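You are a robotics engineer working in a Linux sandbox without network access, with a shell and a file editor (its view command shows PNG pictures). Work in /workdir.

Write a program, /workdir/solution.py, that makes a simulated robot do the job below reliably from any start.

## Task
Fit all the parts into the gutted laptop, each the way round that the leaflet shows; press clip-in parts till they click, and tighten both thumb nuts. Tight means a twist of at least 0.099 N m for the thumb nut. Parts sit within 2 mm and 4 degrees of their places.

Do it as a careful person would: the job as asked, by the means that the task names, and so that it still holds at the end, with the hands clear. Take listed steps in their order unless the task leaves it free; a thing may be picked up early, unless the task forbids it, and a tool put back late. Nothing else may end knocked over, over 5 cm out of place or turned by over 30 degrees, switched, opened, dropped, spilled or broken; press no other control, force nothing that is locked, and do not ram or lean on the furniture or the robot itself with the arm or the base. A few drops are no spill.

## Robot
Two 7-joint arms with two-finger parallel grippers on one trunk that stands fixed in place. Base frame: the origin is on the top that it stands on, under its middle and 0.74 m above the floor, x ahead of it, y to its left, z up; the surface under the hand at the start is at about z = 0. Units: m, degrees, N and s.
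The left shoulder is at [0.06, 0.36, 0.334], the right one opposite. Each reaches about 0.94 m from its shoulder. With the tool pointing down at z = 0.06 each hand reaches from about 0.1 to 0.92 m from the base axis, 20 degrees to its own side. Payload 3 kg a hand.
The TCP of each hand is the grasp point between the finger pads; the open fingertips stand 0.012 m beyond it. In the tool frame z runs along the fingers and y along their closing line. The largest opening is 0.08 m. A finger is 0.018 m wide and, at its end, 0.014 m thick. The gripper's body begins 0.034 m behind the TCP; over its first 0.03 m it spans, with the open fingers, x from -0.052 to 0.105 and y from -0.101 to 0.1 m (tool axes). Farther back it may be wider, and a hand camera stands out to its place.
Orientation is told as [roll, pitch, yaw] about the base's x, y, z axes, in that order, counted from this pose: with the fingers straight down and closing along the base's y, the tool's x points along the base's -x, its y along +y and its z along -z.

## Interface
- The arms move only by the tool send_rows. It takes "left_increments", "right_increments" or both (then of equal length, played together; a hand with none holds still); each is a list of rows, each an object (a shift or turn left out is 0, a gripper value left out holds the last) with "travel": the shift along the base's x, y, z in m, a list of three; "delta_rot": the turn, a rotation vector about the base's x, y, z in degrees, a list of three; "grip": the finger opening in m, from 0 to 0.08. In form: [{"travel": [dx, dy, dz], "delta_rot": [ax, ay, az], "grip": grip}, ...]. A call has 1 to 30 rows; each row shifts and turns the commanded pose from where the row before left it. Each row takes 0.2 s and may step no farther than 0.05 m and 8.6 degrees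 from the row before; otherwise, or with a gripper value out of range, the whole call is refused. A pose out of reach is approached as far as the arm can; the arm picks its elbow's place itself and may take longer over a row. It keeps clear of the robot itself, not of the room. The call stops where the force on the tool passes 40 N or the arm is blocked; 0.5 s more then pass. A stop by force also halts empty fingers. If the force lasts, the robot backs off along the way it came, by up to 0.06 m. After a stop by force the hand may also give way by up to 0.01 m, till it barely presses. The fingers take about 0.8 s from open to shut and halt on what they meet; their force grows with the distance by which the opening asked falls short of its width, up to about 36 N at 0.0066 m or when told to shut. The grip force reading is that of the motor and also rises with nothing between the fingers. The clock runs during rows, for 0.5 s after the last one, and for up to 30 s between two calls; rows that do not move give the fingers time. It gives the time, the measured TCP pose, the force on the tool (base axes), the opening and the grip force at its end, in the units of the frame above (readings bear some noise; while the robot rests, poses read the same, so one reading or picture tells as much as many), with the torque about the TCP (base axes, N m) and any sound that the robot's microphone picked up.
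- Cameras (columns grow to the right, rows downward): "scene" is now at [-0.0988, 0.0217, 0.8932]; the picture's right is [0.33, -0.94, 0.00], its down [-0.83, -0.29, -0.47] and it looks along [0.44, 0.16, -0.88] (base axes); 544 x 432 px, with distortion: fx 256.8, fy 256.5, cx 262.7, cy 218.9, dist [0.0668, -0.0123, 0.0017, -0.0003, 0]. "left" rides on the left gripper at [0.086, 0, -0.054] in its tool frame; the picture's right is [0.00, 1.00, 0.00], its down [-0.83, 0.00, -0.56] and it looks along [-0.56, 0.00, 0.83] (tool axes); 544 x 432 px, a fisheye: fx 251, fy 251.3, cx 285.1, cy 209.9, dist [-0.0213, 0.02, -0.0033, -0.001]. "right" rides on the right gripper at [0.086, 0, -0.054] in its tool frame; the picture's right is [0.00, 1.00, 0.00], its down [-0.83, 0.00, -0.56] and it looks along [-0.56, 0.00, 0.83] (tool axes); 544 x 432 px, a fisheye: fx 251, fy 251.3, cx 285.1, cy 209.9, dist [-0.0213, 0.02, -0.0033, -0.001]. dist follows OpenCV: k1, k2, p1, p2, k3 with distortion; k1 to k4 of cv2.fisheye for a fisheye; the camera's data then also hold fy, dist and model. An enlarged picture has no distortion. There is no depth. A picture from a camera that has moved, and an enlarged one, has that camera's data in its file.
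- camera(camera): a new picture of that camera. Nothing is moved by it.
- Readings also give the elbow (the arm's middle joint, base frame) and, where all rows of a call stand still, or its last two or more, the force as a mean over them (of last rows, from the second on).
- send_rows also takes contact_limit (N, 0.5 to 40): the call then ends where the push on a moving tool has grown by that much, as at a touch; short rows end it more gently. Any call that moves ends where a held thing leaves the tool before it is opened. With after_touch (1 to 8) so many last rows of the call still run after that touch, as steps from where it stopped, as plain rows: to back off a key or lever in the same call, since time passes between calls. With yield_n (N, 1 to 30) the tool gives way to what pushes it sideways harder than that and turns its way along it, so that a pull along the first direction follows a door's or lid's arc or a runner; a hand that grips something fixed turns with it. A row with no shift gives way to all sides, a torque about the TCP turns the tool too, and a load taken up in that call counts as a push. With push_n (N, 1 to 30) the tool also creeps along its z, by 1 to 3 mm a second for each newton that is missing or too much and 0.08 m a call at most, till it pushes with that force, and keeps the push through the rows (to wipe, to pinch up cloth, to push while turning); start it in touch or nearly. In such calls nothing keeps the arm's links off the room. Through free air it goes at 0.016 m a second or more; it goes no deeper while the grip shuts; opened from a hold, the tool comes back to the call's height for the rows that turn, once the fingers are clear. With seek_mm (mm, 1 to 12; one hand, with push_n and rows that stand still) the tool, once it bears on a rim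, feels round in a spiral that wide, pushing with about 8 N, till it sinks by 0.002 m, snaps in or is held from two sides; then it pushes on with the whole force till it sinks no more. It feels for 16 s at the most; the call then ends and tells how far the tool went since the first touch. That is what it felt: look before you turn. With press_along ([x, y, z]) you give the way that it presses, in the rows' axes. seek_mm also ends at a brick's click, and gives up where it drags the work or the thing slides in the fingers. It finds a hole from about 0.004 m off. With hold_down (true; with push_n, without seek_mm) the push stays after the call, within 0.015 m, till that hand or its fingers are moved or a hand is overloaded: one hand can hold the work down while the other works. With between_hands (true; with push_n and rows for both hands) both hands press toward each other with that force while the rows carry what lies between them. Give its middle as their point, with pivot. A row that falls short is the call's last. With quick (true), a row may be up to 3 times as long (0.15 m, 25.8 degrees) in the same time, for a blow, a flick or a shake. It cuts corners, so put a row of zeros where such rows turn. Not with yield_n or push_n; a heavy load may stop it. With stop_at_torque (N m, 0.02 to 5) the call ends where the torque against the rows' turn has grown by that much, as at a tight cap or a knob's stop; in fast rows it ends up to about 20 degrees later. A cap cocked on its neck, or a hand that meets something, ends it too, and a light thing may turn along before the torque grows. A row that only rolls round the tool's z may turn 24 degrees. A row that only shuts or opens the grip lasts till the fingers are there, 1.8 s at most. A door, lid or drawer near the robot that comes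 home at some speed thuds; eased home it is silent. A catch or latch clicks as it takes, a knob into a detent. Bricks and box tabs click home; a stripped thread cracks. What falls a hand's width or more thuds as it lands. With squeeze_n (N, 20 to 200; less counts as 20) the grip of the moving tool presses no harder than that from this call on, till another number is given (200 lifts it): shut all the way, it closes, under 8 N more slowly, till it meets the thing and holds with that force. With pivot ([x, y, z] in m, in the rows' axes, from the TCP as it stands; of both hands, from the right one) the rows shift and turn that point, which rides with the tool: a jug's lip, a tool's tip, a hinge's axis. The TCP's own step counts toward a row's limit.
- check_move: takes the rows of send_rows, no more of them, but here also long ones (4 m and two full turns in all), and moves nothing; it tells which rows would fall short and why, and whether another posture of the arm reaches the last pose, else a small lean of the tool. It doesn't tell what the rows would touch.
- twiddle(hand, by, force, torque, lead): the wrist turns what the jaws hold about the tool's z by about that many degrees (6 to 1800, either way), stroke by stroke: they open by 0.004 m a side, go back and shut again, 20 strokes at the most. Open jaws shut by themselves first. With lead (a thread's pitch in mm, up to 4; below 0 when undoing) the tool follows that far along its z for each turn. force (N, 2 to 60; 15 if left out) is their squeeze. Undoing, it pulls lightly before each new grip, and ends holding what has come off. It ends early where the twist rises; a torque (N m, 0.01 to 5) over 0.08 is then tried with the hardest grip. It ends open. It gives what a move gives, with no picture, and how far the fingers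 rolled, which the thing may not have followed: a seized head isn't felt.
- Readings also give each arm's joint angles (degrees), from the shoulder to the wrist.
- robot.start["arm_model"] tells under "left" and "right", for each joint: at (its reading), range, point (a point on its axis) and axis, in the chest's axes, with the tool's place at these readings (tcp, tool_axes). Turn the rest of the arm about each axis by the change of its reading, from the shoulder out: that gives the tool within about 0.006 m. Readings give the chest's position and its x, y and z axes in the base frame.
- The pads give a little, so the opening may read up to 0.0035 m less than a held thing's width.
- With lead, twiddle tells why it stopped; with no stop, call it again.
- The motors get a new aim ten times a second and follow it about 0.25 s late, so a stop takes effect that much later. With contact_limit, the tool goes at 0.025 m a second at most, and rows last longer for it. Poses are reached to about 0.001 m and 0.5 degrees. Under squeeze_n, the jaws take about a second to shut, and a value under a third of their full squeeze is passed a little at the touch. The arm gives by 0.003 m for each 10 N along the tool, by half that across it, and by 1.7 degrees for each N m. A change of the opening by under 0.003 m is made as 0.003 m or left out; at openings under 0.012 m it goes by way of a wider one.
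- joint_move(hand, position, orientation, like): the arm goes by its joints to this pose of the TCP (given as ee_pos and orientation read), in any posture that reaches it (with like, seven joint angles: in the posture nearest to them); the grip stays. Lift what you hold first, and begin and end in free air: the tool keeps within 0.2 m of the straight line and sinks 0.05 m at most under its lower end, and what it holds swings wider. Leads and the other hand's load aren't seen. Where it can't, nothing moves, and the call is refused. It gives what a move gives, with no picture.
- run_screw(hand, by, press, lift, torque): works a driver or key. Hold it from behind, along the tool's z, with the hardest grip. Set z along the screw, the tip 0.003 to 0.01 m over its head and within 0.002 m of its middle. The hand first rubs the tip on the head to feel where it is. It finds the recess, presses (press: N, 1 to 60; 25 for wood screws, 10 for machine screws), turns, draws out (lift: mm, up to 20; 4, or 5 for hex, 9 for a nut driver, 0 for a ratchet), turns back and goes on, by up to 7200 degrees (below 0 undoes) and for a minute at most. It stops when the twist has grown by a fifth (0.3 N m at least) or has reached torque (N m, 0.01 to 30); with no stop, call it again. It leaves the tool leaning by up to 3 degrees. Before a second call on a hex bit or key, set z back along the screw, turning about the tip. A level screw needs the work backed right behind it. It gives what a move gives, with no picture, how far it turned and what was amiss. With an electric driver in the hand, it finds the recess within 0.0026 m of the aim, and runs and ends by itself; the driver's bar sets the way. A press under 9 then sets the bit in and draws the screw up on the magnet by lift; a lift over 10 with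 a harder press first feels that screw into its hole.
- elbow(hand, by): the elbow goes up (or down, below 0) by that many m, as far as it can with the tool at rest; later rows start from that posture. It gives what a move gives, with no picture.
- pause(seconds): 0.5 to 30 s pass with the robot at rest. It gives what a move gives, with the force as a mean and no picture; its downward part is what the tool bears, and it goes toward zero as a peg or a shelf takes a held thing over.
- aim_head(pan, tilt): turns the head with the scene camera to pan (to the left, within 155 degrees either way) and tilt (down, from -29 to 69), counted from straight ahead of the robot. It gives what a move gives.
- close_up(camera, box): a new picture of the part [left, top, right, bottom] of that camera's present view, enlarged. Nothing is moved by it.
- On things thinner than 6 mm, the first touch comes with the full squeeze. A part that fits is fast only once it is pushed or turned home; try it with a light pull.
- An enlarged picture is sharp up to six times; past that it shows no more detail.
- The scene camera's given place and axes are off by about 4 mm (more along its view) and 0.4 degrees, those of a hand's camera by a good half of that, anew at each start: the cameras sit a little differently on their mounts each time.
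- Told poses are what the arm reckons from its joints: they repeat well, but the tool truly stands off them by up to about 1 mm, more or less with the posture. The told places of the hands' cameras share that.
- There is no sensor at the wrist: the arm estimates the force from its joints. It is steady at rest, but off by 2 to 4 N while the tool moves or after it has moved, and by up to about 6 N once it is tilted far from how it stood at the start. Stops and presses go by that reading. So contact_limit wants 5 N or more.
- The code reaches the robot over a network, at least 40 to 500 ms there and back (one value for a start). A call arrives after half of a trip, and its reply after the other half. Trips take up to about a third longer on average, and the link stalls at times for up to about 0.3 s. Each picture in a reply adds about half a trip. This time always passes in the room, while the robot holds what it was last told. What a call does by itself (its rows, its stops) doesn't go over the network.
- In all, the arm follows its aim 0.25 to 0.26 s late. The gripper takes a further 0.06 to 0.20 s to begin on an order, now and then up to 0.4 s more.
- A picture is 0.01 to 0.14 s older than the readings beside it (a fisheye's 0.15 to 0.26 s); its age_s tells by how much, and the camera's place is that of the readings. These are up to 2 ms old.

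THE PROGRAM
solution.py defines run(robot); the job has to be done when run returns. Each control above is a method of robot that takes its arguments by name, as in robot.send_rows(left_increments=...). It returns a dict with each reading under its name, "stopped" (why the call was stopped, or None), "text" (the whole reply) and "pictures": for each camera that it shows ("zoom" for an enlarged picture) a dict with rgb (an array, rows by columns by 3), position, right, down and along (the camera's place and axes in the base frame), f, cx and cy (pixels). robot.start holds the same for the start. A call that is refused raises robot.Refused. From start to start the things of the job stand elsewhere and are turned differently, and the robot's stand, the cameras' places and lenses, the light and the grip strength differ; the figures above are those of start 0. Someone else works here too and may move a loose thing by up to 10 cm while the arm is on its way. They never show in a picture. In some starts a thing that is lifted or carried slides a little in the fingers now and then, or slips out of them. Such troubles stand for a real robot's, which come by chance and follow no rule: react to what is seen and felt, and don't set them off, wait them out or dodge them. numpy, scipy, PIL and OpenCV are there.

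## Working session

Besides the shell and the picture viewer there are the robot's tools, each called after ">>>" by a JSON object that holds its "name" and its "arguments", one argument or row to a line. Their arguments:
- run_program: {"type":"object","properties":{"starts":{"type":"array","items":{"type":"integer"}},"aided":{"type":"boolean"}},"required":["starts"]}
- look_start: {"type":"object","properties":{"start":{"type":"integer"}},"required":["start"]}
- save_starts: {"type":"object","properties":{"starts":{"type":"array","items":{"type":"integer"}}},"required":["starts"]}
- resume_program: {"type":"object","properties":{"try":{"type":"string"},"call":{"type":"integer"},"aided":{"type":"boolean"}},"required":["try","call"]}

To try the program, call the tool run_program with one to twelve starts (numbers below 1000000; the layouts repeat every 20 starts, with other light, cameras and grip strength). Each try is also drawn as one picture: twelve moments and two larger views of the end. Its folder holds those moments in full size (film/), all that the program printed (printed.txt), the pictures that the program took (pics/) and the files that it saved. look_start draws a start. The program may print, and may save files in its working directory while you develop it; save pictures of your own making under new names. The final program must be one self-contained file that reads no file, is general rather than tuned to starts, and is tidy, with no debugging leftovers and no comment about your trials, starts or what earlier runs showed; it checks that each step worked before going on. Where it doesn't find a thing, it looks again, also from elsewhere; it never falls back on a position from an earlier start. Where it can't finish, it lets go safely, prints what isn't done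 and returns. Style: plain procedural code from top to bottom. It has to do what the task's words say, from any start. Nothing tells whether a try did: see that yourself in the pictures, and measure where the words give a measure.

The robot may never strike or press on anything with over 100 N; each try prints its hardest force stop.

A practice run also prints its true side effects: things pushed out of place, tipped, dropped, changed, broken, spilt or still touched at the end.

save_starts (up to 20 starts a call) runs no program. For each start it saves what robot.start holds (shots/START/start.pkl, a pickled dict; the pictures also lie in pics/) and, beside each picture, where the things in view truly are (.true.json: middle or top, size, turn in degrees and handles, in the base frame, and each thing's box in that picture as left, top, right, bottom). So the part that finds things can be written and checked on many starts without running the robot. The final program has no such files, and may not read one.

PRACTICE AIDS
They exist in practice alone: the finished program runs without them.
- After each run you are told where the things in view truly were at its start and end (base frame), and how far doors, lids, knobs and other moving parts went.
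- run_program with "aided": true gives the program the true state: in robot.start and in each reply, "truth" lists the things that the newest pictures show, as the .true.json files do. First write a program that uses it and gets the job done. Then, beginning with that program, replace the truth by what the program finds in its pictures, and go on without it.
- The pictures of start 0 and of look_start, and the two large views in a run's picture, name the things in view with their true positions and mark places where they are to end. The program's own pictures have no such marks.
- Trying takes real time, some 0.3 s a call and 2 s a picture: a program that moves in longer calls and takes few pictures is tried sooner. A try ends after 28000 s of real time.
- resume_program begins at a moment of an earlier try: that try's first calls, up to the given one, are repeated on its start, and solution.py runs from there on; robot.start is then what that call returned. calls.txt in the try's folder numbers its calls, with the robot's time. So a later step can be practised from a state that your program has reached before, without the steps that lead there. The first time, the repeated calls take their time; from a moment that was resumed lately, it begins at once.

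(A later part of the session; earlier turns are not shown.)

```bash
cd /workdir && cat src/40_pictures.py src/50_finding.py; sed -n 8,20p src/30_arms.py
```

```text
# ---------------------------------------------------------------- pictures

CAMERA = frame((0.086, 0, -0.054), np.array([(0, 1, 0), (-0.8276, 0, -0.5613), (-0.5613, 0, 0.8276)]).T)


def project(view, points):
    seen = carry(inv(view["pose"]), points)
    return view["f"] * seen[..., :2] / np.maximum(seen[..., 2:], 0.01) + view["centre"]


def sample(image, pixels, how=cv2.INTER_LINEAR, outside=0):
    pixels = np.asarray(pixels, np.float32).reshape(len(pixels), -1, 2)
    return cv2.remap(image, pixels[..., 0], pixels[..., 1], how, borderValue=outside)


def as_view(picture):
    axes = Rotation.from_matrix(np.array([picture["right"], picture["down"], picture["along"]]).T).as_matrix()
    return {"pose": frame(picture["position"], axes), "f": picture["f"], "rgb": picture["rgb"].astype(np.float32),
            "centre": np.array([picture["cx"], picture["cy"]])}


def is_teal(rgb):
    red, green, blue = np.moveaxis(rgb, -1, 0)
    return (green > 1.15 * red + 2) & (blue > 1.1 * red) & (np.abs(green - blue) < 0.25 * green)


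def picture_of(robot, hand, point, reach):
    """An enlarged view of what lies within reach of a point, with the hand's own parts marked as hidden."""
    arm, camera = arms[hand], tool_pose(hand) @ CAMERA
    lens, ray = arm["lens"], carry(inv(camera @ arm["mount"]), point)
    middle = lens["f"] * np.arctan2(norm(ray[:2]), ray[2]) * ray[:2] / (norm(ray[:2]) + 1e-9) + (lens["cx"], lens["cy"])
    half = np.clip(lens["f"] * np.arctan(reach / norm(ray)), 45, 150)
    middle = np.clip(middle, half, np.array(lens["rgb"].shape[1::-1]) - half)
    box = [int(edge) for edge in (*(middle - half), *(middle + half))]
    view = as_view(robot.close_up(camera=hand, box=box)["pictures"]["zoom"])
    view.update(told=view["pose"], pose=view["pose"] @ arm["mount"], hand=hand, point=np.array(point), maps={},
                rgb=cv2.GaussianBlur(view["rgb"], (0, 0), 0.8))
    view["hidden"] = np.zeros(view["rgb"].shape[:2], np.uint8)
    gap = now[hand + "_finger_gap"] / 2
    finger = [(x, gap + y, z) for x in (-0.011, 0.011) for y, z in ((-MM, TIP), (0.015, TIP), (-MM, -0.04), (0.036, -0.04))]
    body = list(itertools.product((-0.05, 0.035), (-0.11, 0.11), (-0.031, -0.06)))
    for corners in (np.array(finger), np.array(finger) * (1, -1, 1), np.array(body)):
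        hide(view, carry(tool_pose(hand), corners))
    return view


def hide(view, corners, margin=1):
    outline = cv2.convexHull(np.clip(project(view, corners), -9999, 9999).astype(np.int32))
    cv2.fillConvexPoly(view["hidden"], outline, 1)
    cv2.polylines(view["hidden"], [outline], True, 1, 2 * margin)


def measure_room(robot):
    """Find the table's edges, and with them the walls, by the head's camera."""
    x, y = np.meshgrid(np.arange(-0.4, 1.1, 0.004), np.arange(-1.4, 1.6, 0.004))
    table = np.zeros(x.shape, np.uint8)
    for pan, tilt in ((50, 58), (-45, 62), (0, 62)):
        now.update(robot.aim_head(pan=pan, tilt=tilt))
        picture = robot.camera(camera="scene")["pictures"]["scene"]
        view = as_view(picture)
        lens = np.array([[view["f"], 0, picture["cx"]], [0, picture["fy"], picture["cy"]], [0, 0, 1]])
        straight = cv2.undistort(cv2.blur(view["rgb"], (2, 2)), lens, np.array(picture["dist"]))
        table |= sample(np.uint8(is_teal(straight)), project(view, np.dstack([x, y, 0 * x])), cv2.INTER_NEAREST)
    table = cv2.morphologyEx(table, cv2.MORPH_OPEN, np.ones((9, 9), np.uint8))
    across, along = x[0, table.sum(0) > 60], y[table.sum(1) > 25, 0]
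    if len(across) < 50 or len(along) < 50:
        raise Trouble("the table is not in sight")
    room.update(front=across.min(), back=across.max(), right=along.min(), left=along.max())


def in_sight(hand, pose, point):
    ray = np.linspace(carry(pose, CAMERA[:3, 3]), point, 12)[:-1]
    feet = np.vstack([balls(h, posture(h))[:4] for h in HANDS])
    return between(np.c_[ray, 0 * ray[:, 0]], feet) > 0 and ("leaflet" not in room or room_gap(ray).min() > 0)


def overlook(robot, hand, point, height, turned=0):
    """Bring the camera over a point, with the tool at this height and the wrist turned about so much from plain."""
    plain, options = bearing_of(hand, point) + turned, []
    for slant, aside in itertools.product((10, 22, 34, 44), range(-180, 180, 30)):
        ahead = (height - CAMERA[2, 3]) * np.tan(slant * DEGREE) - CAMERA[0, 3]
        place = carry(flat(point[0], point[1], height, plain + aside), (-ahead, 0, 0))
        options.append((5 * slant + abs(aside), upright(*place, plain + aside)))
    return go(robot, hand, [pose for _, pose in sorted(options, key=lambda o: o[0]) if in_sight(hand, pose, point)])


def nearest_hands(point):
    return sorted(HANDS, key=lambda hand: norm(arms[hand]["points"][0, :2] - point[:2]))


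def balance(hand):
    """Scale the camera's colours so that the table has its own."""
    table = [view["rgb"][is_teal(view["rgb"])] for view in room["views"] if view["hand"] == hand]
    if not sum(len(pixels) for pixels in table):
        raise Trouble(f"the {hand} camera does not see the table")
    arms[hand]["gain"] = np.float32(TABLE / np.median(np.vstack(table), axis=0))


def survey(robot, turned=0):
    """Take pictures of the whole table from above."""
    room["views"] = []
    across = np.linspace(room["left"] - 0.17, room["right"] + 0.17, 6)
    spots = [np.array((x, y, 0.0)) for y in across for x in (room["back"] - 0.19, room["front"] + 0.2)]
    feet = np.array([arms[hand]["points"][0, :2] for hand in HANDS])
    for hand in HANDS:
        for spot in spots:
            if nearest_hands(spot)[0] == hand:
                spot[0] += 0.14 * (norm(feet - spot[:2], axis=1).min() < 0.15)
                try:
                    overlook(robot, hand, spot, OVER_ALL, turned)
                    room["views"].append(picture_of(robot, hand, spot, 0.27))
                except Trouble as trouble:
                    print("Part of the table is not seen:", trouble)
        balance(hand)


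# ---------------------------------------------------------------- finding a thing in a picture

def radius(model):
    return max(norm(shape["rim"], axis=1).max() for shape in model)


def paint(model, to_pixels, size):
    """The model's colour and height in each pixel, drawn slice by slice from the bottom up."""
    colour, height, slices = np.full((*size, 3), TABLE, np.uint8), np.full(size, -1.0, np.float32), []
    for k, shape in enumerate(model):
        levels = np.linspace(shape["low"], shape["high"], int(np.ceil((shape["high"] - shape["low"]) / (0.4 * MM))) + 1)
        rims = to_pixels(np.concatenate(np.broadcast_arrays(shape["rim"], levels[:, None, None]), axis=2)[..., :3])
        rims = np.clip(rims * 16, -2 ** 20, 2 ** 20).astype(np.int32)
        if rims.max((0, 1)).min() > 0 and (rims.min((0, 1)) < (16 * size[1], 16 * size[0])).all():
            side = [shape["shade"] * c for c in shape["colour"]]
            slices += [(z, k, rim, shape["colour"] if z == levels[-1] else side) for z, rim in zip(levels, rims)]
    for z, _, rim, tone in sorted(slices, key=lambda s: s[:2]):
        cv2.fillPoly(colour, [rim], tone, cv2.LINE_8, 4)
        cv2.fillPoly(height, [rim], float(z), cv2.LINE_8, 4)
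    return colour, height


def tint_and_light(rgb):
    """The tint as a complex number, which white glare leaves as it is, and the brightness."""
    red, green, blue = np.moveaxis(rgb, -1, 0)
    return red - 0.94 * green + 1j * (blue - 1.01 * green), rgb.mean(-1)


def likeness(view, colour):
    """How much each pixel looks like the colour, in shade or under glare, from 0 to 1."""
    if colour not in view["maps"]:
        tint, light = tint_and_light(view["rgb"][::2, ::2] * arms[view["hand"]]["gain"])
        own_tint, own_light = tint_and_light(np.float32(colour))
        if abs(own_tint) > 20:
            like = np.exp(-0.5 * (np.angle(tint / own_tint) / 0.26) ** 2) * np.clip(2.4 * np.abs(tint / own_tint) - 0.5, 0, 1)
        else:
            lighter = np.log((light + 30) / (own_light + 30))
            lighter = np.clip(lighter, -0.1 if colour == DARK else -9, 0 if colour in (STEEL, WHITE) else 9)
            like = np.exp(-0.5 * ((np.abs(tint) / (8 + 0.06 * light)) ** 4 + (lighter / 0.28) ** 2))
        view["maps"][colour] = np.float32(like)
    return view["maps"][colour]


def stencils(model, pixel):
    """For each colour of the model, and for the ground about it, where it lies when seen from above."""
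    half = int(radius(model) / pixel) + 5
    fine = 3 * (2 * half + 1)
    colour, height = paint(model, lambda p: 3 * p[..., :2] / pixel + (fine - 1) / 2, (fine, fine))
    masks = {tone: (colour == tone).all(2) & (height >= 0) for tone in {s["colour"] for s in model} - {HOLE}}
    away = cv2.distanceTransform(np.uint8(height < 0), cv2.DIST_L2, 3)
    masks["ground"] = (away > 3) & (away < 12)
    masks = {tone: cv2.resize(np.float32(mask), None, fx=1 / 3, fy=1 / 3, interpolation=cv2.INTER_AREA) ** 2
             for tone, mask in masks.items()}
    return {tone: mask for tone, mask in masks.items() if mask.sum() > 1}, np.median(height[height >= 0])


def search(kind, view, near, reach, turns=180, fineness=14):
    """The poses within reach of one, at its level, where the picture's colours suit the thing: (score, pose)."""
    model = MODELS[kind]
    pixel = np.clip(radius(model) / fineness, 0.5 * MM, 60 * MM / fineness)
    masks, top = stencils(model, pixel)
    half = len(next(iter(masks.values()))) // 2
    steps = np.arange(-int(reach / pixel) - half - 1, int(reach / pixel) + half + 2) * pixel
    x, y = np.meshgrid(steps + near[0, 3], steps + near[1, 3])
    grid = np.dstack([x, y, 0 * x + near[2, 3] + top])
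    pixels = project(view, grid)
    open_view = sample(1 - view["hidden"], pixels, cv2.INTER_NEAREST)
    blur, maps = 0.25 * pixel * view["f"] / norm(view["pose"][:3, 3] - near[:3, 3]), {}
    for tone in masks:
        image = likeness(view, tone) if tone != "ground" else np.maximum.reduce(
            [likeness(view, TABLE), likeness(view, PINK), likeness(view, DARK) * (near[2, 3] > 8 * MM),
             0.25 - 0.25 * likeness(view, model[0]["colour"])])
        maps[tone] = np.where(open_view, sample(cv2.GaussianBlur(image, (0, 0), blur), pixels / 2), np.float32(0.2))
    maps["ground"] = np.maximum(maps["ground"], np.float32(0.6 * in_laptop(grid) * (kind != "laptop")))
    turns = min(turns, ALIKE_AFTER.get(kind, 360) / 2) * (ALIKE_AFTER.get(kind, 360) > 90)
    yaws = heading(near) + np.linspace(-turns, turns, 2 * int(turns * DEGREE * radius(model) / pixel / 2.2) + 1)
    weights = {tone: 2 if tone == "ground" else min(1, mask.sum() / 20) for tone, mask in masks.items()}
    scores = []
    for yaw in yaws:
        spin, total = cv2.getRotationMatrix2D((half, half), -yaw, 1), 0
        for tone, mask in masks.items():
            share = cv2.matchTemplate(maps[tone], cv2.warpAffine(mask, spin, mask.shape) / mask.sum(), cv2.TM_CCORR)
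            total = total + weights[tone] * np.log(np.maximum(share, 0) + 0.02)
        scores.append(np.exp(total / sum(weights.values())))
    best, which = np.max(scores, axis=0), np.argmax(scores, axis=0)
    rows, cols = np.nonzero((best >= cv2.dilate(best, np.ones((half, half), np.uint8))) & (best > 0.25))
    found = [(best[r, c], flat(x[0, c + half], y[r + half, 0], near[2, 3], yaws[which[r, c]])) for r, c in zip(rows, cols)]
    return sorted(found, key=lambda f: -f[0])


CHANNELS = np.float32([(0.27, 0.27, 0.27), (1, -0.94, 0), (0, -1.01, 1)]).T     # brightness counts less than tint


def edge_points(model):
    """Points on the upper and lower rims, the way each rim runs there, and whether it is a lower one."""
    found, spacing = [], np.clip(radius(model) / 60, 0.6 * MM, 1.2 * MM)
    for shape in model:
        if shape["sharp"]:
            side = np.roll(shape["rim"], -1, 0) - shape["rim"]
            length = norm(side, axis=1)
            ends = np.cumsum(length)
            count = max(12, int(ends[-1] / spacing))
            along = (np.arange(count) + 0.5) * ends[-1] / count
            k = np.searchsorted(ends, along)
            way = side[k] / length[k, None]
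            xy = shape["rim"][k] + side[k] - way * (ends[k] - along)[:, None]
            for lower, z in enumerate([shape["high"]] + [shape["low"]] * int(shape["high"] - shape["low"] > 0.7 * MM)):
                found.append(np.c_[xy, np.full(count, z), way, np.zeros(count), np.full(count, lower)])
    return np.vstack(found)


def visible_edges(model, edges, pose, view):
    """The edge points that the view should show, the picture's normal at each, and the step in colour across it."""
    colour, height = paint(model, lambda p: project(view, carry(pose, p)), view["hidden"].shape)
    if "backdrop" in view:
        colour[height < 0] = view["backdrop"][height < 0]
    points, way, lower = edges[:, :3], edges[:, 3:6], edges[:, 6] > 0
    pixels = project(view, carry(pose, points))
    run = project(view, carry(pose, points + 0.1 * MM * way)) - pixels
    normal = run[:, ::-1] * (1, -1) / (norm(run, axis=1)[:, None] + 1e-9)
    eye = carry(inv(pose), view["pose"][:3, 3]) - points
    sides = pixels[:, None] + normal[:, None] * np.array([[-2.0], [2.0]])
    step = np.diff(sample(colour, sides, cv2.INTER_NEAREST) @ CHANNELS, axis=1)[:, 0]
    seen = (pixels > 5).all(1) & (pixels < np.array(height.shape[::-1]) - 6).all(1) & (norm(step, axis=1) > 3)
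    seen &= ~lower | (way[:, 1] * eye[:, 0] - way[:, 0] * eye[:, 1] > 0.05 * eye[:, 2])
    seen &= carry(inv(view["pose"]) @ pose, points)[:, 2] > 0.03
    seen &= sample(height, sides, cv2.INTER_NEAREST).min(1) < points[:, 2] + 0.25 * MM
    seen &= sample(view["hidden"], pixels, cv2.INTER_NEAREST)[:, 0] == 0
    return points[seen], normal[seen], step[seen], view["f"] / norm(eye[seen], axis=1)


def find_edges(view, pixels, normal, step, reach):
    """Where along its normal each edge lies in the picture, and how clear it is."""
    reach = np.maximum(reach, 2.0)[:, None]
    span = int(reach.max()) + 3
    offsets = np.arange(-span, span + 1.0)
    line = pixels[:, None] + normal[:, None] * offsets[:, None]
    colours = sum(sample(view["rgb"], line + k * normal[:, None, ::-1] * (1, -1)) for k in (-2, 0, 2)) / 3
    slope = np.gradient(colours * arms[view["hand"]]["gain"] @ CHANNELS, axis=1)
    size = norm(slope, axis=2)
    agree = np.einsum("nsc,nc->ns", slope, step / norm(step, axis=1)[:, None]) / (size + 1e-6)
    peak = (size >= np.roll(size, 1, 1)) & (size > np.roll(size, -1, 1)) & (np.abs(offsets) <= reach)
    score = peak * size / (size + 4) * (1.5 + agree) * np.exp(-0.7 * (offsets / reach) ** 2)
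    each, best = np.arange(len(pixels)), np.clip(score.argmax(1), 1, 2 * span - 1)
    a, b, c = (size[each, best + k] for k in (-1, 0, 1))
    shift = offsets[best] + np.clip(0.5 * (a - c) / np.minimum(a - 2 * b + c, -1e-6), -0.5, 0.5)
    clear = (score[each, best] > 0) * b ** 2 / (b ** 2 + 5) * np.where(agree[each, best] > 0, 1, 0.3)
    return pixels + normal * shift[:, None], clear


def fit(model, guess, spread, view, reach):
    """Move the model from a guess until its edges lie on the picture's: (pose, covariance, share of edges found)."""
    edges, pose, firmness = edge_points(model), guess, inv(spread)
    for turn_number in range(9):
        if turn_number % 3 == 0:
            points, normal, step, scale = visible_edges(model, edges, pose, view)
            if len(points) < 15:
                return guess, spread, 0.0
        span = np.maximum(max(0.4 * MM, reach * 0.68 ** turn_number), 2 / scale)
        target, clear = find_edges(view, project(view, carry(pose, points)), normal, step, span * scale)
        trust = clear * min(1, 25 / len(points)) / ((0.1 * MM) ** 2 + (0.4 / scale) ** 2)
        for _ in range(3):
            in_camera = inv(view["pose"]) @ pose
            seen = carry(in_camera, points)
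            miss = ((project(view, carry(pose, points)) - target) * normal).sum(1) / scale
            pull = np.c_[normal, -(normal * seen[:, :2]).sum(1) / seen[:, 2]] @ in_camera[:3, :3]
            slope = np.c_[pull, np.cross(points, pull)] * (view["f"] / seen[:, 2] / scale)[:, None]
            weight = trust / (1 + (miss / (0.45 * span)) ** 2) ** 2
            total = slope.T @ (slope * weight[:, None]) + firmness
            pose = pose @ nudge(-np.linalg.solve(total, slope.T @ (weight * miss) + firmness @ difference(inv(guess) @ pose)))
    contrast = np.minimum(norm(step, axis=1), 60)
    return pose, inv(total), np.average(clear * (np.abs(miss) < np.maximum(0.25 * MM, 1 / scale)), weights=contrast)


CRUISE = 0.07           # the tool's height over all that lies on the table
OVER_ALL = 0.36         # the tool's height over the leaflet, too
REST = np.array([0, -45, 0, 110, 0, 115, -45.0])    # the arm drawn up over its own foot
TUCKED = (-65, 0, 145, 0, 100)                      # its middle joints when it has to get round the head's pole
PLAIN, FLIPPED = (0, 20, -20), (140, 152, 120)      # how far the wrist swings round the tool; flipped, it gets nearer
SLACK = np.array([0.15 * MM] * 3 + [0.35 * DEGREE] * 2 + [0.25 * DEGREE])       # less than this, the joints stick
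HAND_BALLS = np.array([
    *((0, y, -0.061, 0.032) for y in (-0.072, -0.036, 0, 0.036, 0.072)), (0.093, 0, -0.066, 0.019),
    (0.06, 0, -0.08, 0.024), (-0.031, 0, -0.052, 0.026), (0, -0.03, 0, 0.01), (0, 0.03, 0, 0.01),
    (0, 0, -0.12, 0.051), (0.03, 0, -0.125, 0.046), (0, 0, -0.18, 0.05), (0, 0, -0.25, 0.055)])


def learn_arms(start):
```

```bash
cd /workdir && cat dev/wrap.py; cat dev/ed.py; cat fl.sh; cat st.sh; cat dev/off.py; cat solution.py
```

```text
import sys,time,pickle,traceback
sys.path.insert(0,'/workdir/dev')
import numpy as np, cv2
import main as m
np.set_printoptions(suppress=True,linewidth=200,legacy='1.25')
LOG=open('log.txt','w',buffering=1); T0=time.time(); N=dict(pic=0,call=0)
def log(*a): print('%4d %5.0f'%(N['call'],time.time()-T0),*a,file=LOG)
def ps(p):
    e=m.Rotation.from_matrix(p[:3,:3]).as_euler('xyz',degrees=True); return '(%.2f %.2f %.2f | %.2f %.2f %.2f)'%(*(p[:3,3]*1e3),*e)
class Proxy:
    def __init__(s,r): s._r=r; s.start=r.start; s.Refused=r.Refused
    def __getattr__(s,name):
        f=getattr(s._r,name)
        def call(**k):
            N['call']+=1
            try: r=f(**k)
            except s.Refused as e: log(name,'REFUSED',e); N['call']-=1; raise
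            if name in('camera','close_up','aim_head','check_move'): return r
            h=k.get('hand') or ('left' if 'left_increments' in k else 'right')
            opt={a:b for a,b in k.items() if 'increments' not in a and a not in('hand','position','orientation','like')}
            dq=np.abs(np.array(k['like'])-r[h+'_joint angles']).max().round() if 'like' in k else ''
            extra=[l for l in r['text'].split('\n') if not l.startswith(('left_','right_','time_s','chest','head pan','stopped in')) and 'joints allow' not in l]
            rows=k.get(h+'_increments')
            if rows: dq=np.round(np.sum([x.get('travel',[0,0,0]) for x in rows],0)*1e3,1).tolist(),np.round(np.sum([x.get('delta_rot',[0,0,0]) for x in rows],0),1).tolist()
            log(name[:4],h[0],opt or '',dq,'t',r['time_s'],'(%.1f %.1f %.1f)'%tuple(np.array(r[h+'_ee_pos'])*1e3),r[h+'_orientation'],'F',r[h+'_contact_force'],'gap',r[h+'_finger_gap'],'gf',r[h+'_gripper_force'],'STOP %s'%r['stopped'] if r['stopped'] else '',' / '.join(extra)[:400])
            return r
        return call
def pack(v):
    d={k:x for k,x in v.items() if k not in('rgb','hidden','maps')}
    d['jpg']=cv2.imencode('.jpg',np.clip(v['rgb'][...,::-1]*0.85,0,255).astype(np.uint8),[1,96,cv2.IMWRITE_JPEG_SAMPLING_FACTOR,cv2.IMWRITE_JPEG_SAMPLING_FACTOR_444])[1]; d['hid']=cv2.imencode('.png',v['hidden'])[1]; return d
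_pic=m.picture_of
def pic(robot,hand,point,reach):
    v=_pic(robot,hand,point,reach); v['n']=N['pic']; N['pic']+=1; v['hand']=hand; v['tool']=m.tool_pose(hand)
    pickle.dump(pack(v),open('v_%03d.pkl'%v['n'],'wb')); log('picture',v['n'],hand,np.round(point,3),reach); return v
m.picture_of=pic
def save(tag):
    room={k:v for k,v in m.room.items() if k!='views'}; room['seen']=m.seen; room['step']=m.step
    pickle.dump((room,m.arms,{k:v for k,v in m.now.items() if k!='pictures'},dict(m.laptop,model=m.MODELS['laptop']),N['call']),open('ck_%s.pkl'%tag,'wb')); log('CHECKPOINT',tag,'call',N['call'])
def load(path,robot):
    from state import restore
    N['call']=restore(path); m.now.update(robot.start)
    for h in m.HANDS: m.arms[h]['parked']=m.arms[h]['parked'] and abs(m.posture(h)-m.REST).max()<20
def trace(name,show):
    f=getattr(m,name)
    def g(*a,**k):
        t=time.time()
        try: r=f(*a,**k)
        except m.Trouble as e: log('<'+name,'TROUBLE',e); raise
        log('<'+name,'%.1fs'%(time.time()-t),show(a,r)); return r
    setattr(m,name,g)
def trace2(name,show):
    f=getattr(m,name)
    def g(*a,**k):
        t=time.time(); r=f(*a,**k)
        if sys._getframe(1).f_code.co_name!='clear_place': log('<'+name,'%.1fs'%(time.time()-t),show(a,r))
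        return r
    setattr(m,name,g)
def sd(c): 
    s=np.sqrt(np.diag(c)); return '±(%.2f %.2f %.2f | %.2f %.2f %.2f)'%(*(s[:3]*1e3),*np.degrees(s[3:]))
_fit=m.fit
def fit(model,guess,spread,view,reach):
    r=_fit(model,guess,spread,view,reach)
    if sys._getframe(1).f_code.co_name not in('outline_fit','calibrate'):
        log('   fit',sys._getframe(1).f_code.co_name,'v',view.get('n'),ps(r[0]),'d',ps(m.inv(guess)@r[0]),sd(r[1]),'share %.2f'%r[2])
    return r
m.fit=fit
trace('locate',lambda a,r:(a[1],ps(r[0])))
trace('calibrate',lambda a,r:(a[1],ps(m.arms[a[1]]['mount']),ps(m.laptop['pose'])))
trace2('best_plan',lambda a,r:(round(r[0],1),r[1],round(m.heading(r[2])),ps(r[3]['tool']),r[3].get('exact'),round(r[3]['opening']*1e3)) if r[1] else None)
trace('clear_place',lambda a,r:ps(r))
trace('pick',lambda a,r:ps(m.arms[a[1]]['load']['pose']@a[4]['tool']))
trace('set_in',lambda a,r:round(r*1e3,1))
trace('press',lambda a,r:r)
trace('push',lambda a,r:round(r*1e3,1))
trace('touch',lambda a,r:(r[0],ps(r[1])))
trace('drag',lambda a,r:np.round(a[3][0],3))
trace('slide_laptop',lambda a,r:np.round(m.laptop['slid'],3))
trace('find_laptop',lambda a,r:ps(m.laptop['pose']))
trace('tighten_again',lambda a,r:r)
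trace('lay_down',lambda a,r:'')
trace('screw_down',lambda a,r:r)
trace('find_leaflet',lambda a,r:ps(m.room['leaflet']))
trace('inspect',lambda a,r:r is not None and ps(m.inv(a[3])@r))
trace('fit_part',lambda a,r:a[1])
_pick=m.pick
def pick(*a):
    _pick(*a); save('picked%d'%len(m.laptop['fitted']))
m.pick=pick
def steps(robot,a=None,b=19,go_on=True):
    a=len(m.laptop['fitted']) if a is None else a
    for n,(kind,seat) in list(enumerate(m.seats()))[a:b]:
        log('STEP',n,kind)
        ok=m.do_step(robot,kind,seat)
        if not ok:
            log('FAILED',n,kind); print('FAILED',n,kind)
            if not go_on: break
            try: m.recover(robot)
            except m.Trouble as e: print(e)
            m.laptop['fitted'].append(('none',np.eye(4)))
        save('done%d'%n)
    for h in m.HANDS: m.persist(robot,2,m.park,h)
def whole(robot,b=19):
    robot=Proxy(robot); ok=m.get_ready(robot); save('ready')
    if ok: steps(robot,0,b)
    return robot
def sub(path, old, new, count=1):
    path='/workdir/src/'+path; s=open(path).read(); assert s.count(old)>=1, (path, old); open(path,'w').write(s.replace(old,new,count))
def between(path, start, end, new):
    path='/workdir/src/'+path; s=open(path).read(); a=s.index(start); b=s.index(end,a) if end else len(s); open(path,'w').write(s[:a]+new+s[b:])
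A,P,F,L,H,R,M,B='30_arms.py','40_pictures.py','50_finding.py','60_locating.py','70_handling.py','90_run.py','20_models.py','10_base.py'
f () 
{ 
    sed 's/-0\.0\b/0/g; s/\b0\.0\b/0/g; s/(\[0, 0, 0\], \[0, 0, 0\])//; s/, \[0, 0, 0\])/)/; s/ t [0-9.]* / /; s/  */ /g; s/^ *\([0-9]*\) [0-9]* /\1 /; s/stops so far.*//' | cut -c1-${W:-190}
}
# st.sh run_start step [pattern]: the log of one step
d=/workdir/runs/$1; awk -v s="$2" '$3=="STEP"{on=($4==s)} on' $d/log.txt | grep -E "${3:- <|heard|STOP|REFUSED|STEP|FAILED|picture}" | sed 's/np.float64//g; s/-0\.0\b/0/g; s/\b0\.0\b/0/g; s/(\[0, 0, 0\], \[0, 0, 0\])//; s/, \[0, 0, 0\])/)/; s/ t [0-9.]* / /; s/  */ /g; s/^ *\([0-9]*\) [0-9]* /\1 /; s/ [0-9.]*s / /' | sed "s/stops so far.*//" | cut -c1-${W:-200}
import sys,glob,pickle,json,time; sys.path[:0]=['/workdir/dev','/workdir']
import main as m
from main import *
from mont import mont
np.set_printoptions(suppress=True,linewidth=200)
def unpack(d):
    d=dict(d); d['rgb']=cv2.imdecode(d.pop('jpg'),1)[...,::-1].astype(np.float32)/0.85; d['hidden']=cv2.imdecode(d.pop('hid'),0); return d
def rundir(run): return sorted(glob.glob(f'/workdir/runs/{run}'))[-1]
def views(run,ids=None):
    d=rundir(run); return [unpack(pickle.load(open(f,'rb'))) for f in (sorted(glob.glob(d+'/v_*.pkl')) if ids is None else [d+'/v_%03d.pkl'%i for i in ids])]
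def bgr(v,mask=False):
    im=np.clip(v['rgb'][...,::-1],0,255).astype(np.uint8).copy()
    if mask: im[v['hidden']>0,2]=np.minimum(im[v['hidden']>0,2].astype(int)+50,255)
    return im
def ps(p):
    e=Rotation.from_matrix(p[:3,:3]).as_euler('xyz',degrees=True); return '(%.2f %.2f %.2f | %.2f %.2f %.2f)'%(*(p[:3,3]*1e3),*e)
NAMES={'gutted laptop':'laptop','laptop speaker':'speaker','slim hard disk':'hard disk','flat battery pack':'battery'}
def truth(k):
    out=[]
    for f in glob.glob(f'/workdir/shots/{k}/pics/*.true.json'):
        for t in json.load(open(f))['things']:
            n=NAMES.get(t['name'],t['name']); p=flat(*t['centre'][:2],t['foot_top_z'][0],t['yaw'])
            if n=='heat sink': p=p@flat(.0505,-.008,0)
            if not any(a==n and apart(b,p)<0.003 for a,b in out): out.append((n,p))
    return out
def setup(run,ids=None):
    r,a,n=pickle.load(open(rundir(run)+'/state.pkl','rb')); room.clear(); room.update(r); arms.update(a); now.update(n)
    room['views']=V=views(run,ids)
    for v in V: v['maps']={}
    return V
def overlay(model,pose,v,col=(255,0,255),im=None):
    pts=visible_edges(model,edge_points(model),pose,v)[0]; im=bgr(v,1) if im is None else im
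    for p in project(v,carry(pose,pts)): cv2.circle(im,tuple((p*16).astype(int)),8,col,-1,cv2.LINE_AA,4)
    return im
CARDS=('processor','solid state stick','wifi card','ram module','coin cell')
COUNT={'ram module':2,'speaker':2,'hinge cover':2,'thumb nut':2}
from state import restore, BARE
def ck(path): return restore('/workdir/runs/'+path+'.pkl')
def seat_of(n): return flat(*np.array(STEPS[n][1:])*MM)
def show_fit(model,pose,v,scale=2,span=0.4):
    """edge points: green found, red missed"""
    pts,normal,step,sc=visible_edges(model,edge_points(model),pose,v)
    px=project(v,carry(pose,pts)); tg,clear=find_edges(v,px,normal,step,np.maximum(span*MM,2/sc)*sc)
    miss=((px-tg)*normal).sum(1)/sc; im=cv2.resize(bgr(v,1),None,fx=scale,fy=scale,interpolation=cv2.INTER_CUBIC)
    for p,c,mi,s in zip(px,clear,miss,sc):
        ok=c*(abs(mi)<max(0.25*MM,1/s)); cv2.circle(im,tuple((((p+.5)*scale-.5)*16).astype(int)),20,(0,int(255*ok),int(255*(1-ok))),-1,cv2.LINE_AA,4)
    return im
def P(x,y,z,a,b,c): return frame(np.array([x,y,z])*MM,turn(a,b,c))
PAL=[(0,0,255),(0,128,255),(0,200,200),(0,200,0),(200,200,0),(255,0,0),(255,0,255),(128,0,128),(0,0,0),(90,90,90),(0,80,140),(140,80,0),(80,140,0),(150,150,255),(255,150,150)]
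def scatter(x,y,c=None,xl=None,yl=None,size=(480,400)):
    im=np.full((size[1],size[0],3),255,np.uint8); xl=xl or (min(x),max(x)); yl=yl or (min(y),max(y))
    X=lambda v:int(35+(v-xl[0])/(xl[1]-xl[0])*(size[0]-45)); Y=lambda v:int(size[1]-20-(v-yl[0])/(yl[1]-yl[0])*(size[1]-30))
    for v in np.linspace(*xl,7): cv2.line(im,(X(v),0),(X(v),size[1]-20),(220,)*3); cv2.putText(im,'%.3g'%v,(X(v)-12,size[1]-5),0,.4,(0,0,0))
    for v in np.linspace(*yl,7): cv2.line(im,(35,Y(v)),(size[0],Y(v)),(220,)*3); cv2.putText(im,'%.3g'%v,(0,Y(v)+4),0,.4,(0,0,0))
    for i,(a,b) in enumerate(zip(x,y)): cv2.circle(im,(X(a),Y(b)),2,PAL[int(c[i])%15] if c is not None else (0,0,0),-1)
    return im
import sys; sys.path.insert(0,'/workdir/dev')
from wrap import *
def attempt(robot,kind,seat):
    m.step.update(seat=seat,failed=[],hand=None)
    def f(robot):
        hand=m.take(robot,kind,seat); log('TAKEN',kind)
    ok=m.persist(robot,3,f); return ok
def run(robot):
    robot=Proxy(robot); m.get_ready(robot); save('ready')
    x,y=m.laptop['pose'][:2,3]; S=m.seats()
    if abs(y-0.211)<0.01:
        m.seen['thumb nut'].sort(key=lambda s:s[1][0,3]+(s[0]<0.3)); attempt(robot,*S[10]); m.recover(robot)
    elif abs(y-0.511)<0.01:
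        attempt(robot,*S[16]); m.recover(robot)
    elif abs(y-0.418)<0.01:
        m.do_step(robot,*S[0]); m.slide_laptop(robot,S[15:]); m.do_step(robot,*S[15])
    else:
        for n in (1,2,3,4,6):
            kind,seat=S[n]; log('STEP',n,kind)
            if attempt(robot,kind,seat):
                hand=[h for h in m.HANDS if m.arms[h]['load']][0]; load=m.arms[hand]['load']
                place=m.clear_place(robot,hand,kind,load,m.seatings(kind,seat,m.laptop['pose']))
                m.lay_down(robot,hand,place@load['tool'])
                attempt(robot,kind,seat); m.recover(robot)
    for h in m.HANDS: m.persist(robot,2,m.park,h)
```

```bash
cd /workdir && . ./fl.sh; awk '$1>=118' runs/048_start9/log.txt | grep -v ' fit ' | W=170 f | head -70; cat runs/048_start9/printed.txt | head
```

```text
118 join l 0 (621.9 452.1 70.6) [0.1, 0, -15.1] F [1.4, 0.8, -0.3] gap 0.08 gf 0 
119 send l ([-0.1, 0.1, -29.1], [-0.1, 0.1, 0]) (622.0 451.8 40.0) [0, 0.1, -15.1] F [1.7, -0.2, 1.3] gap 0.08 gf 0.1 
120 send l ([-0.1, 0.3, -8.5]) (622.4 451.8 32.5) [0, 0.1, -15.1] F [0.3, 0.1, 1.5] gap 0.08 gf 0 
121 send l ([-0.5, 0.3, -1.0]) (621.3 452.9 31.5) [0, 0.1, -15.1] F [2.0, 0.4, 2.6] gap 0.08 gf 0 
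122 picture 26 left [0.614 0.457 0.007] 0.10939651379797943
123 send l (621.3 452.9 31.6) [0, 0.1, -15.1] F [2.0, 0.3, 2.7] gap 0.0678 gf 0 
124 send l ([0.5, -0.4, -3.5]) (621.9 451.6 28.5) [0, 0.1, -15.1] F [2.3, -0.1, 1.8] gap 0.0678 gf 0 
125 send l ([0, 0.6, -3.5]) (622.2 453.0 25.0) [0, 0.1, -15.1] F [0.7, -0.8, 0.6] gap 0.0678 gf 0 
126 send l ([-0.3, -0.5, -3.5]) (621.9 452.9 20.5) [0, 0.1, -15.1] F [2.4, 0, -0.7] gap 0.0678 gf 0 
127 send l ([0, -0.4, -3.5]) (621.9 451.7 17.0) [0, 0.1, -15.1] F [2.6, 0.7, -1.3] gap 0.0678 gf 0.1 
128 send l ([0, 0.5, -1.4]) (621.7 453.0 15.8) [0, 0.1, -15.1] F [2.4, 1.0, -0.3] gap 0.0678 gf 0.1 
129 send l (621.6 452.8 15.7) [0, 0.1, -15.1] F [2.4, 0.6, -0.3] gap 0.057 gf 0.2 
130 send l (621.6 452.8 15.7) [0, 0.1, -15.1] F [1.9, 1.4, -0.4] gap 0.0557 gf 19.8 
131 send l (621.6 452.8 15.7) [0, 0, -15.1] F [2.4, 1.2, -0.7] gap 0.0554 gf 32.8 
132 send l ([0, 0, 12.0]) (621.5 452.7 28.2) [0, 0, -15.1] F [1.3, 0.4, -2.0] gap 0.0554 gf 32.7 
133 send l ([0, 0, 41.8]) (621.5 452.5 69.4) [0, 0, -15.1] F [0.3, -0.6, -1.6] gap 0.0554 gf 32.4 
134 picture 27 left [0.614 0.457 0.061] 0.10939651379797943
134 <pick 8.7s (-0.34 0.30 0.18 | -0.07 -0.01 -0.25)
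134 CHECKPOINT picked0 call 134
134 TAKEN battery
135 join l 0 (621.5 452.5 69.7) [0, 0, -15.1] F [0.2, -0.9, -2.1] gap 0.0554 gf 31.9 
136 send l ([0.1, 0.3, -38.0]) (622.0 452.4 31.6) [0, 0, -15.1] F [-0.4, -0.7, -1.8] gap 0.0554 gf 32.5 
137 send l ([-0.3, 0.3, -2.5]) (622.1 453.5 29.3) [0, 0, -15.1] F [1.6, -0.6, -0.3] gap 0.0554 gf 32.6 
138 send l ([-0.4, -0.6, -2.5]) (621.0 452.4 27.5) [0, 0, -15.1] F [1.2, 1.4, -0.5] gap 0.0554 gf 32.2 
139 send l ([0.5, 0.3, -2.5]) (622.1 452.5 24.6) [0, 0, -15.1] F [0.3, -0.2, -2.4] gap 0.0554 gf 32.9 
140 send l ([-0.4, 0.2, -2.5]) (621.9 453.6 22.4) [0, 0, -15.1] F [0.3, -0.3, -1.4] gap 0.0554 gf 32.3 
141 send l ([-0.2, -0.6, -2.5]) (621.1 452.5 20.1) [0, 0, -15.1] F [1.2, -0.3, -0.8] gap 0.0554 gf 32.6 
142 send l ([0.4, 0.2, -2.5]) (621.6 452.9 17.6) [0, 0, -15.1] F [0.6, -0.2, -2.0] gap 0.0554 gf 32.3 
143 send l ([0, 0, -1.9]) (621.8 452.9 15.9) [0, 0, -15.1] F [-0.3, 0.8, -0.2] gap 0.0554 gf 32.2 
144 send l (621.8 452.9 15.9) [0, 0, -15.1] F [-0.5, 0.5, 0.6] gap 0.0634 gf 0 
145 send l ([0, 0, 18.0]) (621.6 453.0 33.7) [0, 0, -15.1] F [0.9, -1.5, -0.4] gap 0.0634 gf 0 
145 <lay_down 5.1s 
146 send l ([0, 0, 36.3]) (621.4 452.9 69.9) [0, 0, -15.1] F [-0.3, -1.3, -1.0] gap 0.0634 gf 0.1 
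147 join l 3.0 (573.1 402.5 357.9) [0.3, -0.2, -30.0] F [-0.1, -0.5, -1.0] gap 0.0634 gf 0 
148 join l 1.0 (469.2 376.9 501.6) [0.3, 0, -37.4] F [1.2, 1.1, 0.6] gap 0.0634 gf 0 
149 join l 0 (296.2 359.9 646.2) [0.2, 0.1, -44.9] F [0.4, -0.5, 0.9] gap 0.0634 gf 0 
Trouble: the right hand has no clear way to its aim.
Trouble: the right hand has no clear way to its aim.
Trouble: the right hand has no clear way to its aim.
```

```bash
cd /workdir && cat dev/study.py dev/study2.py study.sh dev/state.py; cat dev/t_f1.py | head -40
```

```text
from off import *
def layout(k):
    r,a,n=pickle.load(open(rundir(f'01[678]_start{k}')+'/state.pkl','rb')); room.clear(); room.update(r); now.update(n)
    for h in HANDS: arms[h]=dict(a[h],load=None,parked=False,level=0,true=True,gain=np.ones(3,np.float32)); arms[h]['resting']=balls(h,m.REST); now[h+'_joint angles']=m.REST
    leaf,seen=pickle.load(open(f'/workdir/dev/seen{k}.pkl','rb')); room['leaflet']=leaf; step['failed']=[]
    laptop['pose']=levelled(seen['laptop'][0][1],0)
    MODELS['laptop']=list(BARE); add_to_laptop([])
    return seen
def parts_of(k,seen):
    out={}; T=truth(k)
    for kind in GRIPS:
        ps_=[p for n,p in T if n==kind]
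        for sc,p in seen[kind]:
            if len(ps_)<COUNT.get(kind,1) and sc>0.3 and all(apart(p,q)>0.02 for q in ps_): ps_.append(levelled(p,TRAY if kind in CARDS else 0))
        out[kind]=ps_
    return out
if __name__=='__main__':
  if len(sys.argv)>1: m.REST=np.array(eval(sys.argv[1]),float)
  for k in range(20):
    seen=layout(k); L=laptop['pose']; s=''
    if k==0: print(ps(chain('left',m.REST)[2]), np.round(balls('left',m.REST)[5:,:3].min(0),2),np.round(balls('left',m.REST)[5:,:3].max(0),2))
    for n,(kind,*_) in enumerate(STEPS):
        S=seatings(kind,seat_of(n)); out=''
        for h in HANDS:
            c=min([c for c,hh,g in S if hh==h]+[np.inf])
            out+=h[0].upper() if c<2 else h[0] if np.isfinite(c) else '-'
        s+=' '+out
    print('%2d'%k,'(%.2f %.2f %3.0f)'%(L[0,3],L[1,3],heading(L)),'walls %.2f %.2f %.2f'%(room['right'],room['left'],room['back']),s)
from study import *
def show(g): return '%.0f %.0f lean %.0f yaw %.0f open %.0f'%(*g['tool'][:2,3]*1e3,np.degrees(np.arcsin(g['tool'][2,0])),heading(g['tool']),g['opening']*1e3)
def routed(h,tool,hover):
    return any(route(h,m.REST,q,arms[other(h)]["resting"]) for q in postures(h,hover,then=tool))
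    return any(route(h,q) for q in postures(h,hover,then=tool))
for k in eval(sys.argv[1]):
    seen=layout(k); P=parts_of(k,seen)
    for n,(kind,*_) in enumerate(STEPS):
        if n and STEPS[n-1][0]==kind: part=P[kind][1:2]
        else: part=P[kind][:1]
        if not part: print(k,kind,'NOT SEEN'); continue
        part=part[0]; t=time.time()
        S=seatings(kind,seat_of(n))
        if not S: print(k,kind,'NO SEATING'); continue
        c,h,p,g=best_plan(kind,variants(kind,part),S); txt=''
        if np.isfinite(c):
            tool=p@g['tool']; st=laptop['pose']@seat_of(n)@g['tool']
            if not routed(h,tool,backed(tool,CRUISE)): txt+=' NO ROUTE to pick'
            if not routed(h,st,at_height(st,CRUISE)): txt+=' NO ROUTE to seat'
        if c>S[0][0]+6 or txt or S[0][0]>6:
            txt='%d %s (%.3f %.3f %.0f) seat %.1f direct %.1f %s'%(k,kind,part[0,3],part[1,3],heading(part),S[0][0],c,h)+txt
            if c>S[0][0]+6:
                R=sorted(((g['cost'],h,g) for g in rough_grips(kind) for h in HANDS),key=lambda o:o[0])
                c,h,p,g=best_plan(kind,[part],R)
                if np.isfinite(c): tool=p@g['tool']; txt+=' | fetch %.1f %s gap %.1f %s %s'%(c,h,hand_gap(tool,g['opening'])*1e3,show(g),'' if routed(h,tool,backed(tool,CRUISE)) else 'NO ROUTE')
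                else: txt+=' | NO FETCH'
            print(txt,'%.0fs'%(time.time()-t),flush=True)
export OMP_NUM_THREADS=1 OPENBLAS_NUM_THREADS=1; cd /workdir/dev; (python ${1:-study2.py} 'range(0,20,2)' > /tmp/s0.txt &  python ${1:-study2.py} 'range(1,20,2)' > /tmp/s1.txt; wait); cat /tmp/s0.txt /tmp/s1.txt | sort -n -s -k1,1 | cut -c1-170 | sed 's/direct inf None//'
import pickle, numpy as np, main as m
BARE=list(m.MODELS['laptop'])
def restore(path):
    r,a,n,l,c=pickle.load(open(path,'rb')); m.seen.clear(); m.seen.update(r.pop('seen')); m.step.update(r.pop('step',{})); m.room.update(r); m.arms.update(a); m.now.update(n)
    m.laptop.update(slid=np.zeros(3),lost=False); m.laptop.update(l); m.MODELS['laptop']=m.laptop.pop('model'); m.add_to_laptop([]); m.room['views']=[]
    for h in m.HANDS: m.arms[h].setdefault('true',True); m.arms[h]['resting']=m.balls(h,m.REST)
    return c
from study import *
def topdown(k,size=0.002):
    seen=layout(k); V=views(f'01[678]_start{k}')
    x,y=np.meshgrid(np.arange(0.8,-0.2,-size),np.arange(0.85,-0.45,-size),indexing='ij')
    out=np.zeros(x.shape+(3,),np.float32); best=np.full(x.shape,9.)
    for v in V:
        px=project(v,np.dstack([x,y,0*x+0.008])); ok=sample(1-v['hidden'],px,cv2.INTER_NEAREST)>0
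        d=np.hypot(x-v['pose'][0,3],y-v['pose'][1,3]); use=ok&(d<best); out[use]=sample(v['rgb'],px)[use]; best[use]=d[use]
    im=np.clip(out[...,::-1],0,255).astype(np.uint8).copy()
    for h in HANDS:
        p=arms[h]['points'][0]; cv2.circle(im,(int((0.85-p[1])/size),int((0.8-p[0])/size)),int(0.105/size),(0,0,255),1)
    cv2.putText(im,'L%d'%k,(5,20),0,.7,(255,255,255),2); print(k,ps(laptop['pose']),ps(room['leaflet']),{a:round(room[a],3) for a in('back','front','left','right')})
    return im
if __name__=='__main__':
    I=[topdown(k) for k in (2,9,17,16)]
    cv2.imwrite('/workdir/o.png',np.vstack([np.hstack(I[:2]),np.hstack(I[2:])]))
```

```bash
cd /workdir && . ./fl.sh; awk '$1>=92 && $1<=118' runs/048_start9/log.txt | grep -v ' fit ' | W=170 f | head -70; grep -n TROUBLE runs/048_start9/log.txt
```

```text
92 picture 22 left [ 0.351 0.527 -0.002] 0.16
92 <calibrate 18.9s ('left', '(-0.41 0.80 -0.26 | -0.10 -0.30 0.15)', '(318.98 509.83 -0.30 | 0.00 0.00 -88.60)')
92 CHECKPOINT ready call 92
93 join l 1.0 (388.6 430.6 69.7) [0, 0.5, 12.1] F [0.3, -0.8, -0.5] gap 0.0797 gf 0 
94 join l 1.0 (533.5 452.5 134.8) [-0.1, 0.3, -2.9] F [0, 1.5, 0] gap 0.0797 gf 0.1 
95 join l 1.0 (652.3 458.2 199.5) [-0.1, -0.1, -18.6] F [0.2, -0.3, 0.5] gap 0.0797 gf 0.1 
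96 picture 23 left [ 0.613 0.471 -0.001] 0.16
96 <locate 2.6s ('battery', '(613.23 469.67 -0.15 | -0.01 0.03 -15.67)')
96 <best_plan 0.0s None
96 <best_plan 0.1s None
96 <best_plan 0.0s (0.4, 'left', -16, '(-0.00 -0.00 21.10 | -180.00 0.00 -120.00)', None, 0)
97 join l 1.0 (621.7 414.6 69.8) [0, 0, 38.8] F [0.5, 0.1, 0.5] gap 0.0797 gf 0.1 
98 join l 1.0 (613.3 469.3 69.5) [0, 0, 44.3] F [0.6, -0.6, -0.1] gap 0.0797 gf 0.1 
99 send l (613.3 469.3 69.4) [0.1, 0, 44.3] F [0.9, -0.5, -0.4] gap 0 gf 25.3 
100 send l ([-0.1, 0.4, -34.5], [-0.1, 0, 0]) (613.8 469.5 35.2) [0.1, 0, 44.3] F [2.1, -1.2, 1.3] gap 0 gf 25.3 
101 send l ([-0.4, 0.1, -4.0]) (612.4 469.4 31.4) [0.1, 0, 44.3] F [0.7, 1.2, 1.6] gap 0 gf 25.5 
102 send l ([0.7, 0.2, -4.0]) (613.3 469.5 27.2) [0.1, 0, 44.3] F [1.1, 1.5, 1.8] gap 0 gf 25.8 
103 send l ([0, 0.1, -0.5]) (613.3 469.5 27.3) [0.1, 0, 44.3] F [0.8, 1.6, 1.8] gap 0 gf 26.1 
104 send l ([0, 0.1, -0.5]) (613.3 469.4 26.1) [0.1, 0, 44.3] F [0.3, 0.7, 1.7] gap 0 gf 26.4 
105 send l ([0, 0, -2.5]) (613.3 469.4 23.8) [0.1, 0, 44.3] F [1.3, -0.4, 1.6] gap 0 gf 25.6 
106 send l ([0, 0, -2.5]) (613.5 469.3 21.8) [0.1, 0, 44.3] F [0.7, 0, 1.3] gap 0 gf 25.6 
107 send l ([0, 0, -2.5]) (613.6 469.3 21.6) [0, 0, 44.3] F [-1.1, -0.4, 6.7] gap 0 gf 25.1 
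108 send l ([0, 0, 2.0]) (613.5 469.3 21.6) [0.1, 0, 44.3] F [0.5, -0.2, 2.2] gap 0 gf 25.5 
108 <touch 4.5s ('left', '(613.24 469.67 20.95 | 179.98 -0.02 -135.67)')
109 send l {'push_n': 10, 'press_along': [0, 0, -1]} ([-38.3, -32.1, 0]) (577.3 440.0 21.5) [-0.1, -0.4, 44.4] F [5.0, 4.6, 9.4] gap 0 gf 25.5 
110 send l ([0, 0, 12.0]) (574.1 437.6 28.3) [-0.3, 0, 44.3] F [-0.3, -0.4, -0.9] gap 0 gf 25.2 
111 send l ([3.2, 2.4, 5.2], [0.4, -0.1, 0.1]) (577.9 439.8 33.4) [0.1, -0.3, 44.3] F [-0.5, -1.0, 0.1] gap 0 gf 25.8 
112 send l ([-0.1, -0.2, 36.6]) (577.3 440.2 70.3) [0.1, -0.3, 44.3] F [2.5, 0.3, -1.8] gap 0 gf 25.5 
112 <drag 7.1s [-0.038 -0.032 0. ]
113 join l 1.0 (652.7 456.0 200.1) [0.1, 0.1, -18.8] F [1.2, 0, 0.1] gap 0 gf 26.1 
114 picture 24 left [0.613 0.47 0. ] 0.16
114 <locate 1.8s ('battery', '(600.45 457.74 -0.25 | -0.02 0.03 -15.07)')
114 <best_plan 0.0s (9.1, 'left', -15, '(22.00 0.00 15.70 | 180.00 0.00 180.00)', True, 68)
115 join l 0 (651.2 444.2 80.2) [0, 0.1, -15.2] F [-0.1, 0.5, 0.9] gap 0 gf 26.2 
116 send l (651.1 444.0 80.1) [0, 0.1, -15.1] F [-0.1, 0.5, 0.9] gap 0.08 gf 0 
117 picture 25 left [0.614 0.457 0.007] 0.10939651379797943
118 join l 0 (621.9 452.1 70.6) [0.1, 0, -15.1] F [1.4, 0.8, -0.3] gap 0.08 gf 0 
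48:  52    97 <calibrate TROUBLE the right hand has no clear way to its aim
51:  54    98 <calibrate TROUBLE the right hand has no clear way to its aim
54:  56    99 <calibrate TROUBLE the right hand has no clear way to its aim
```

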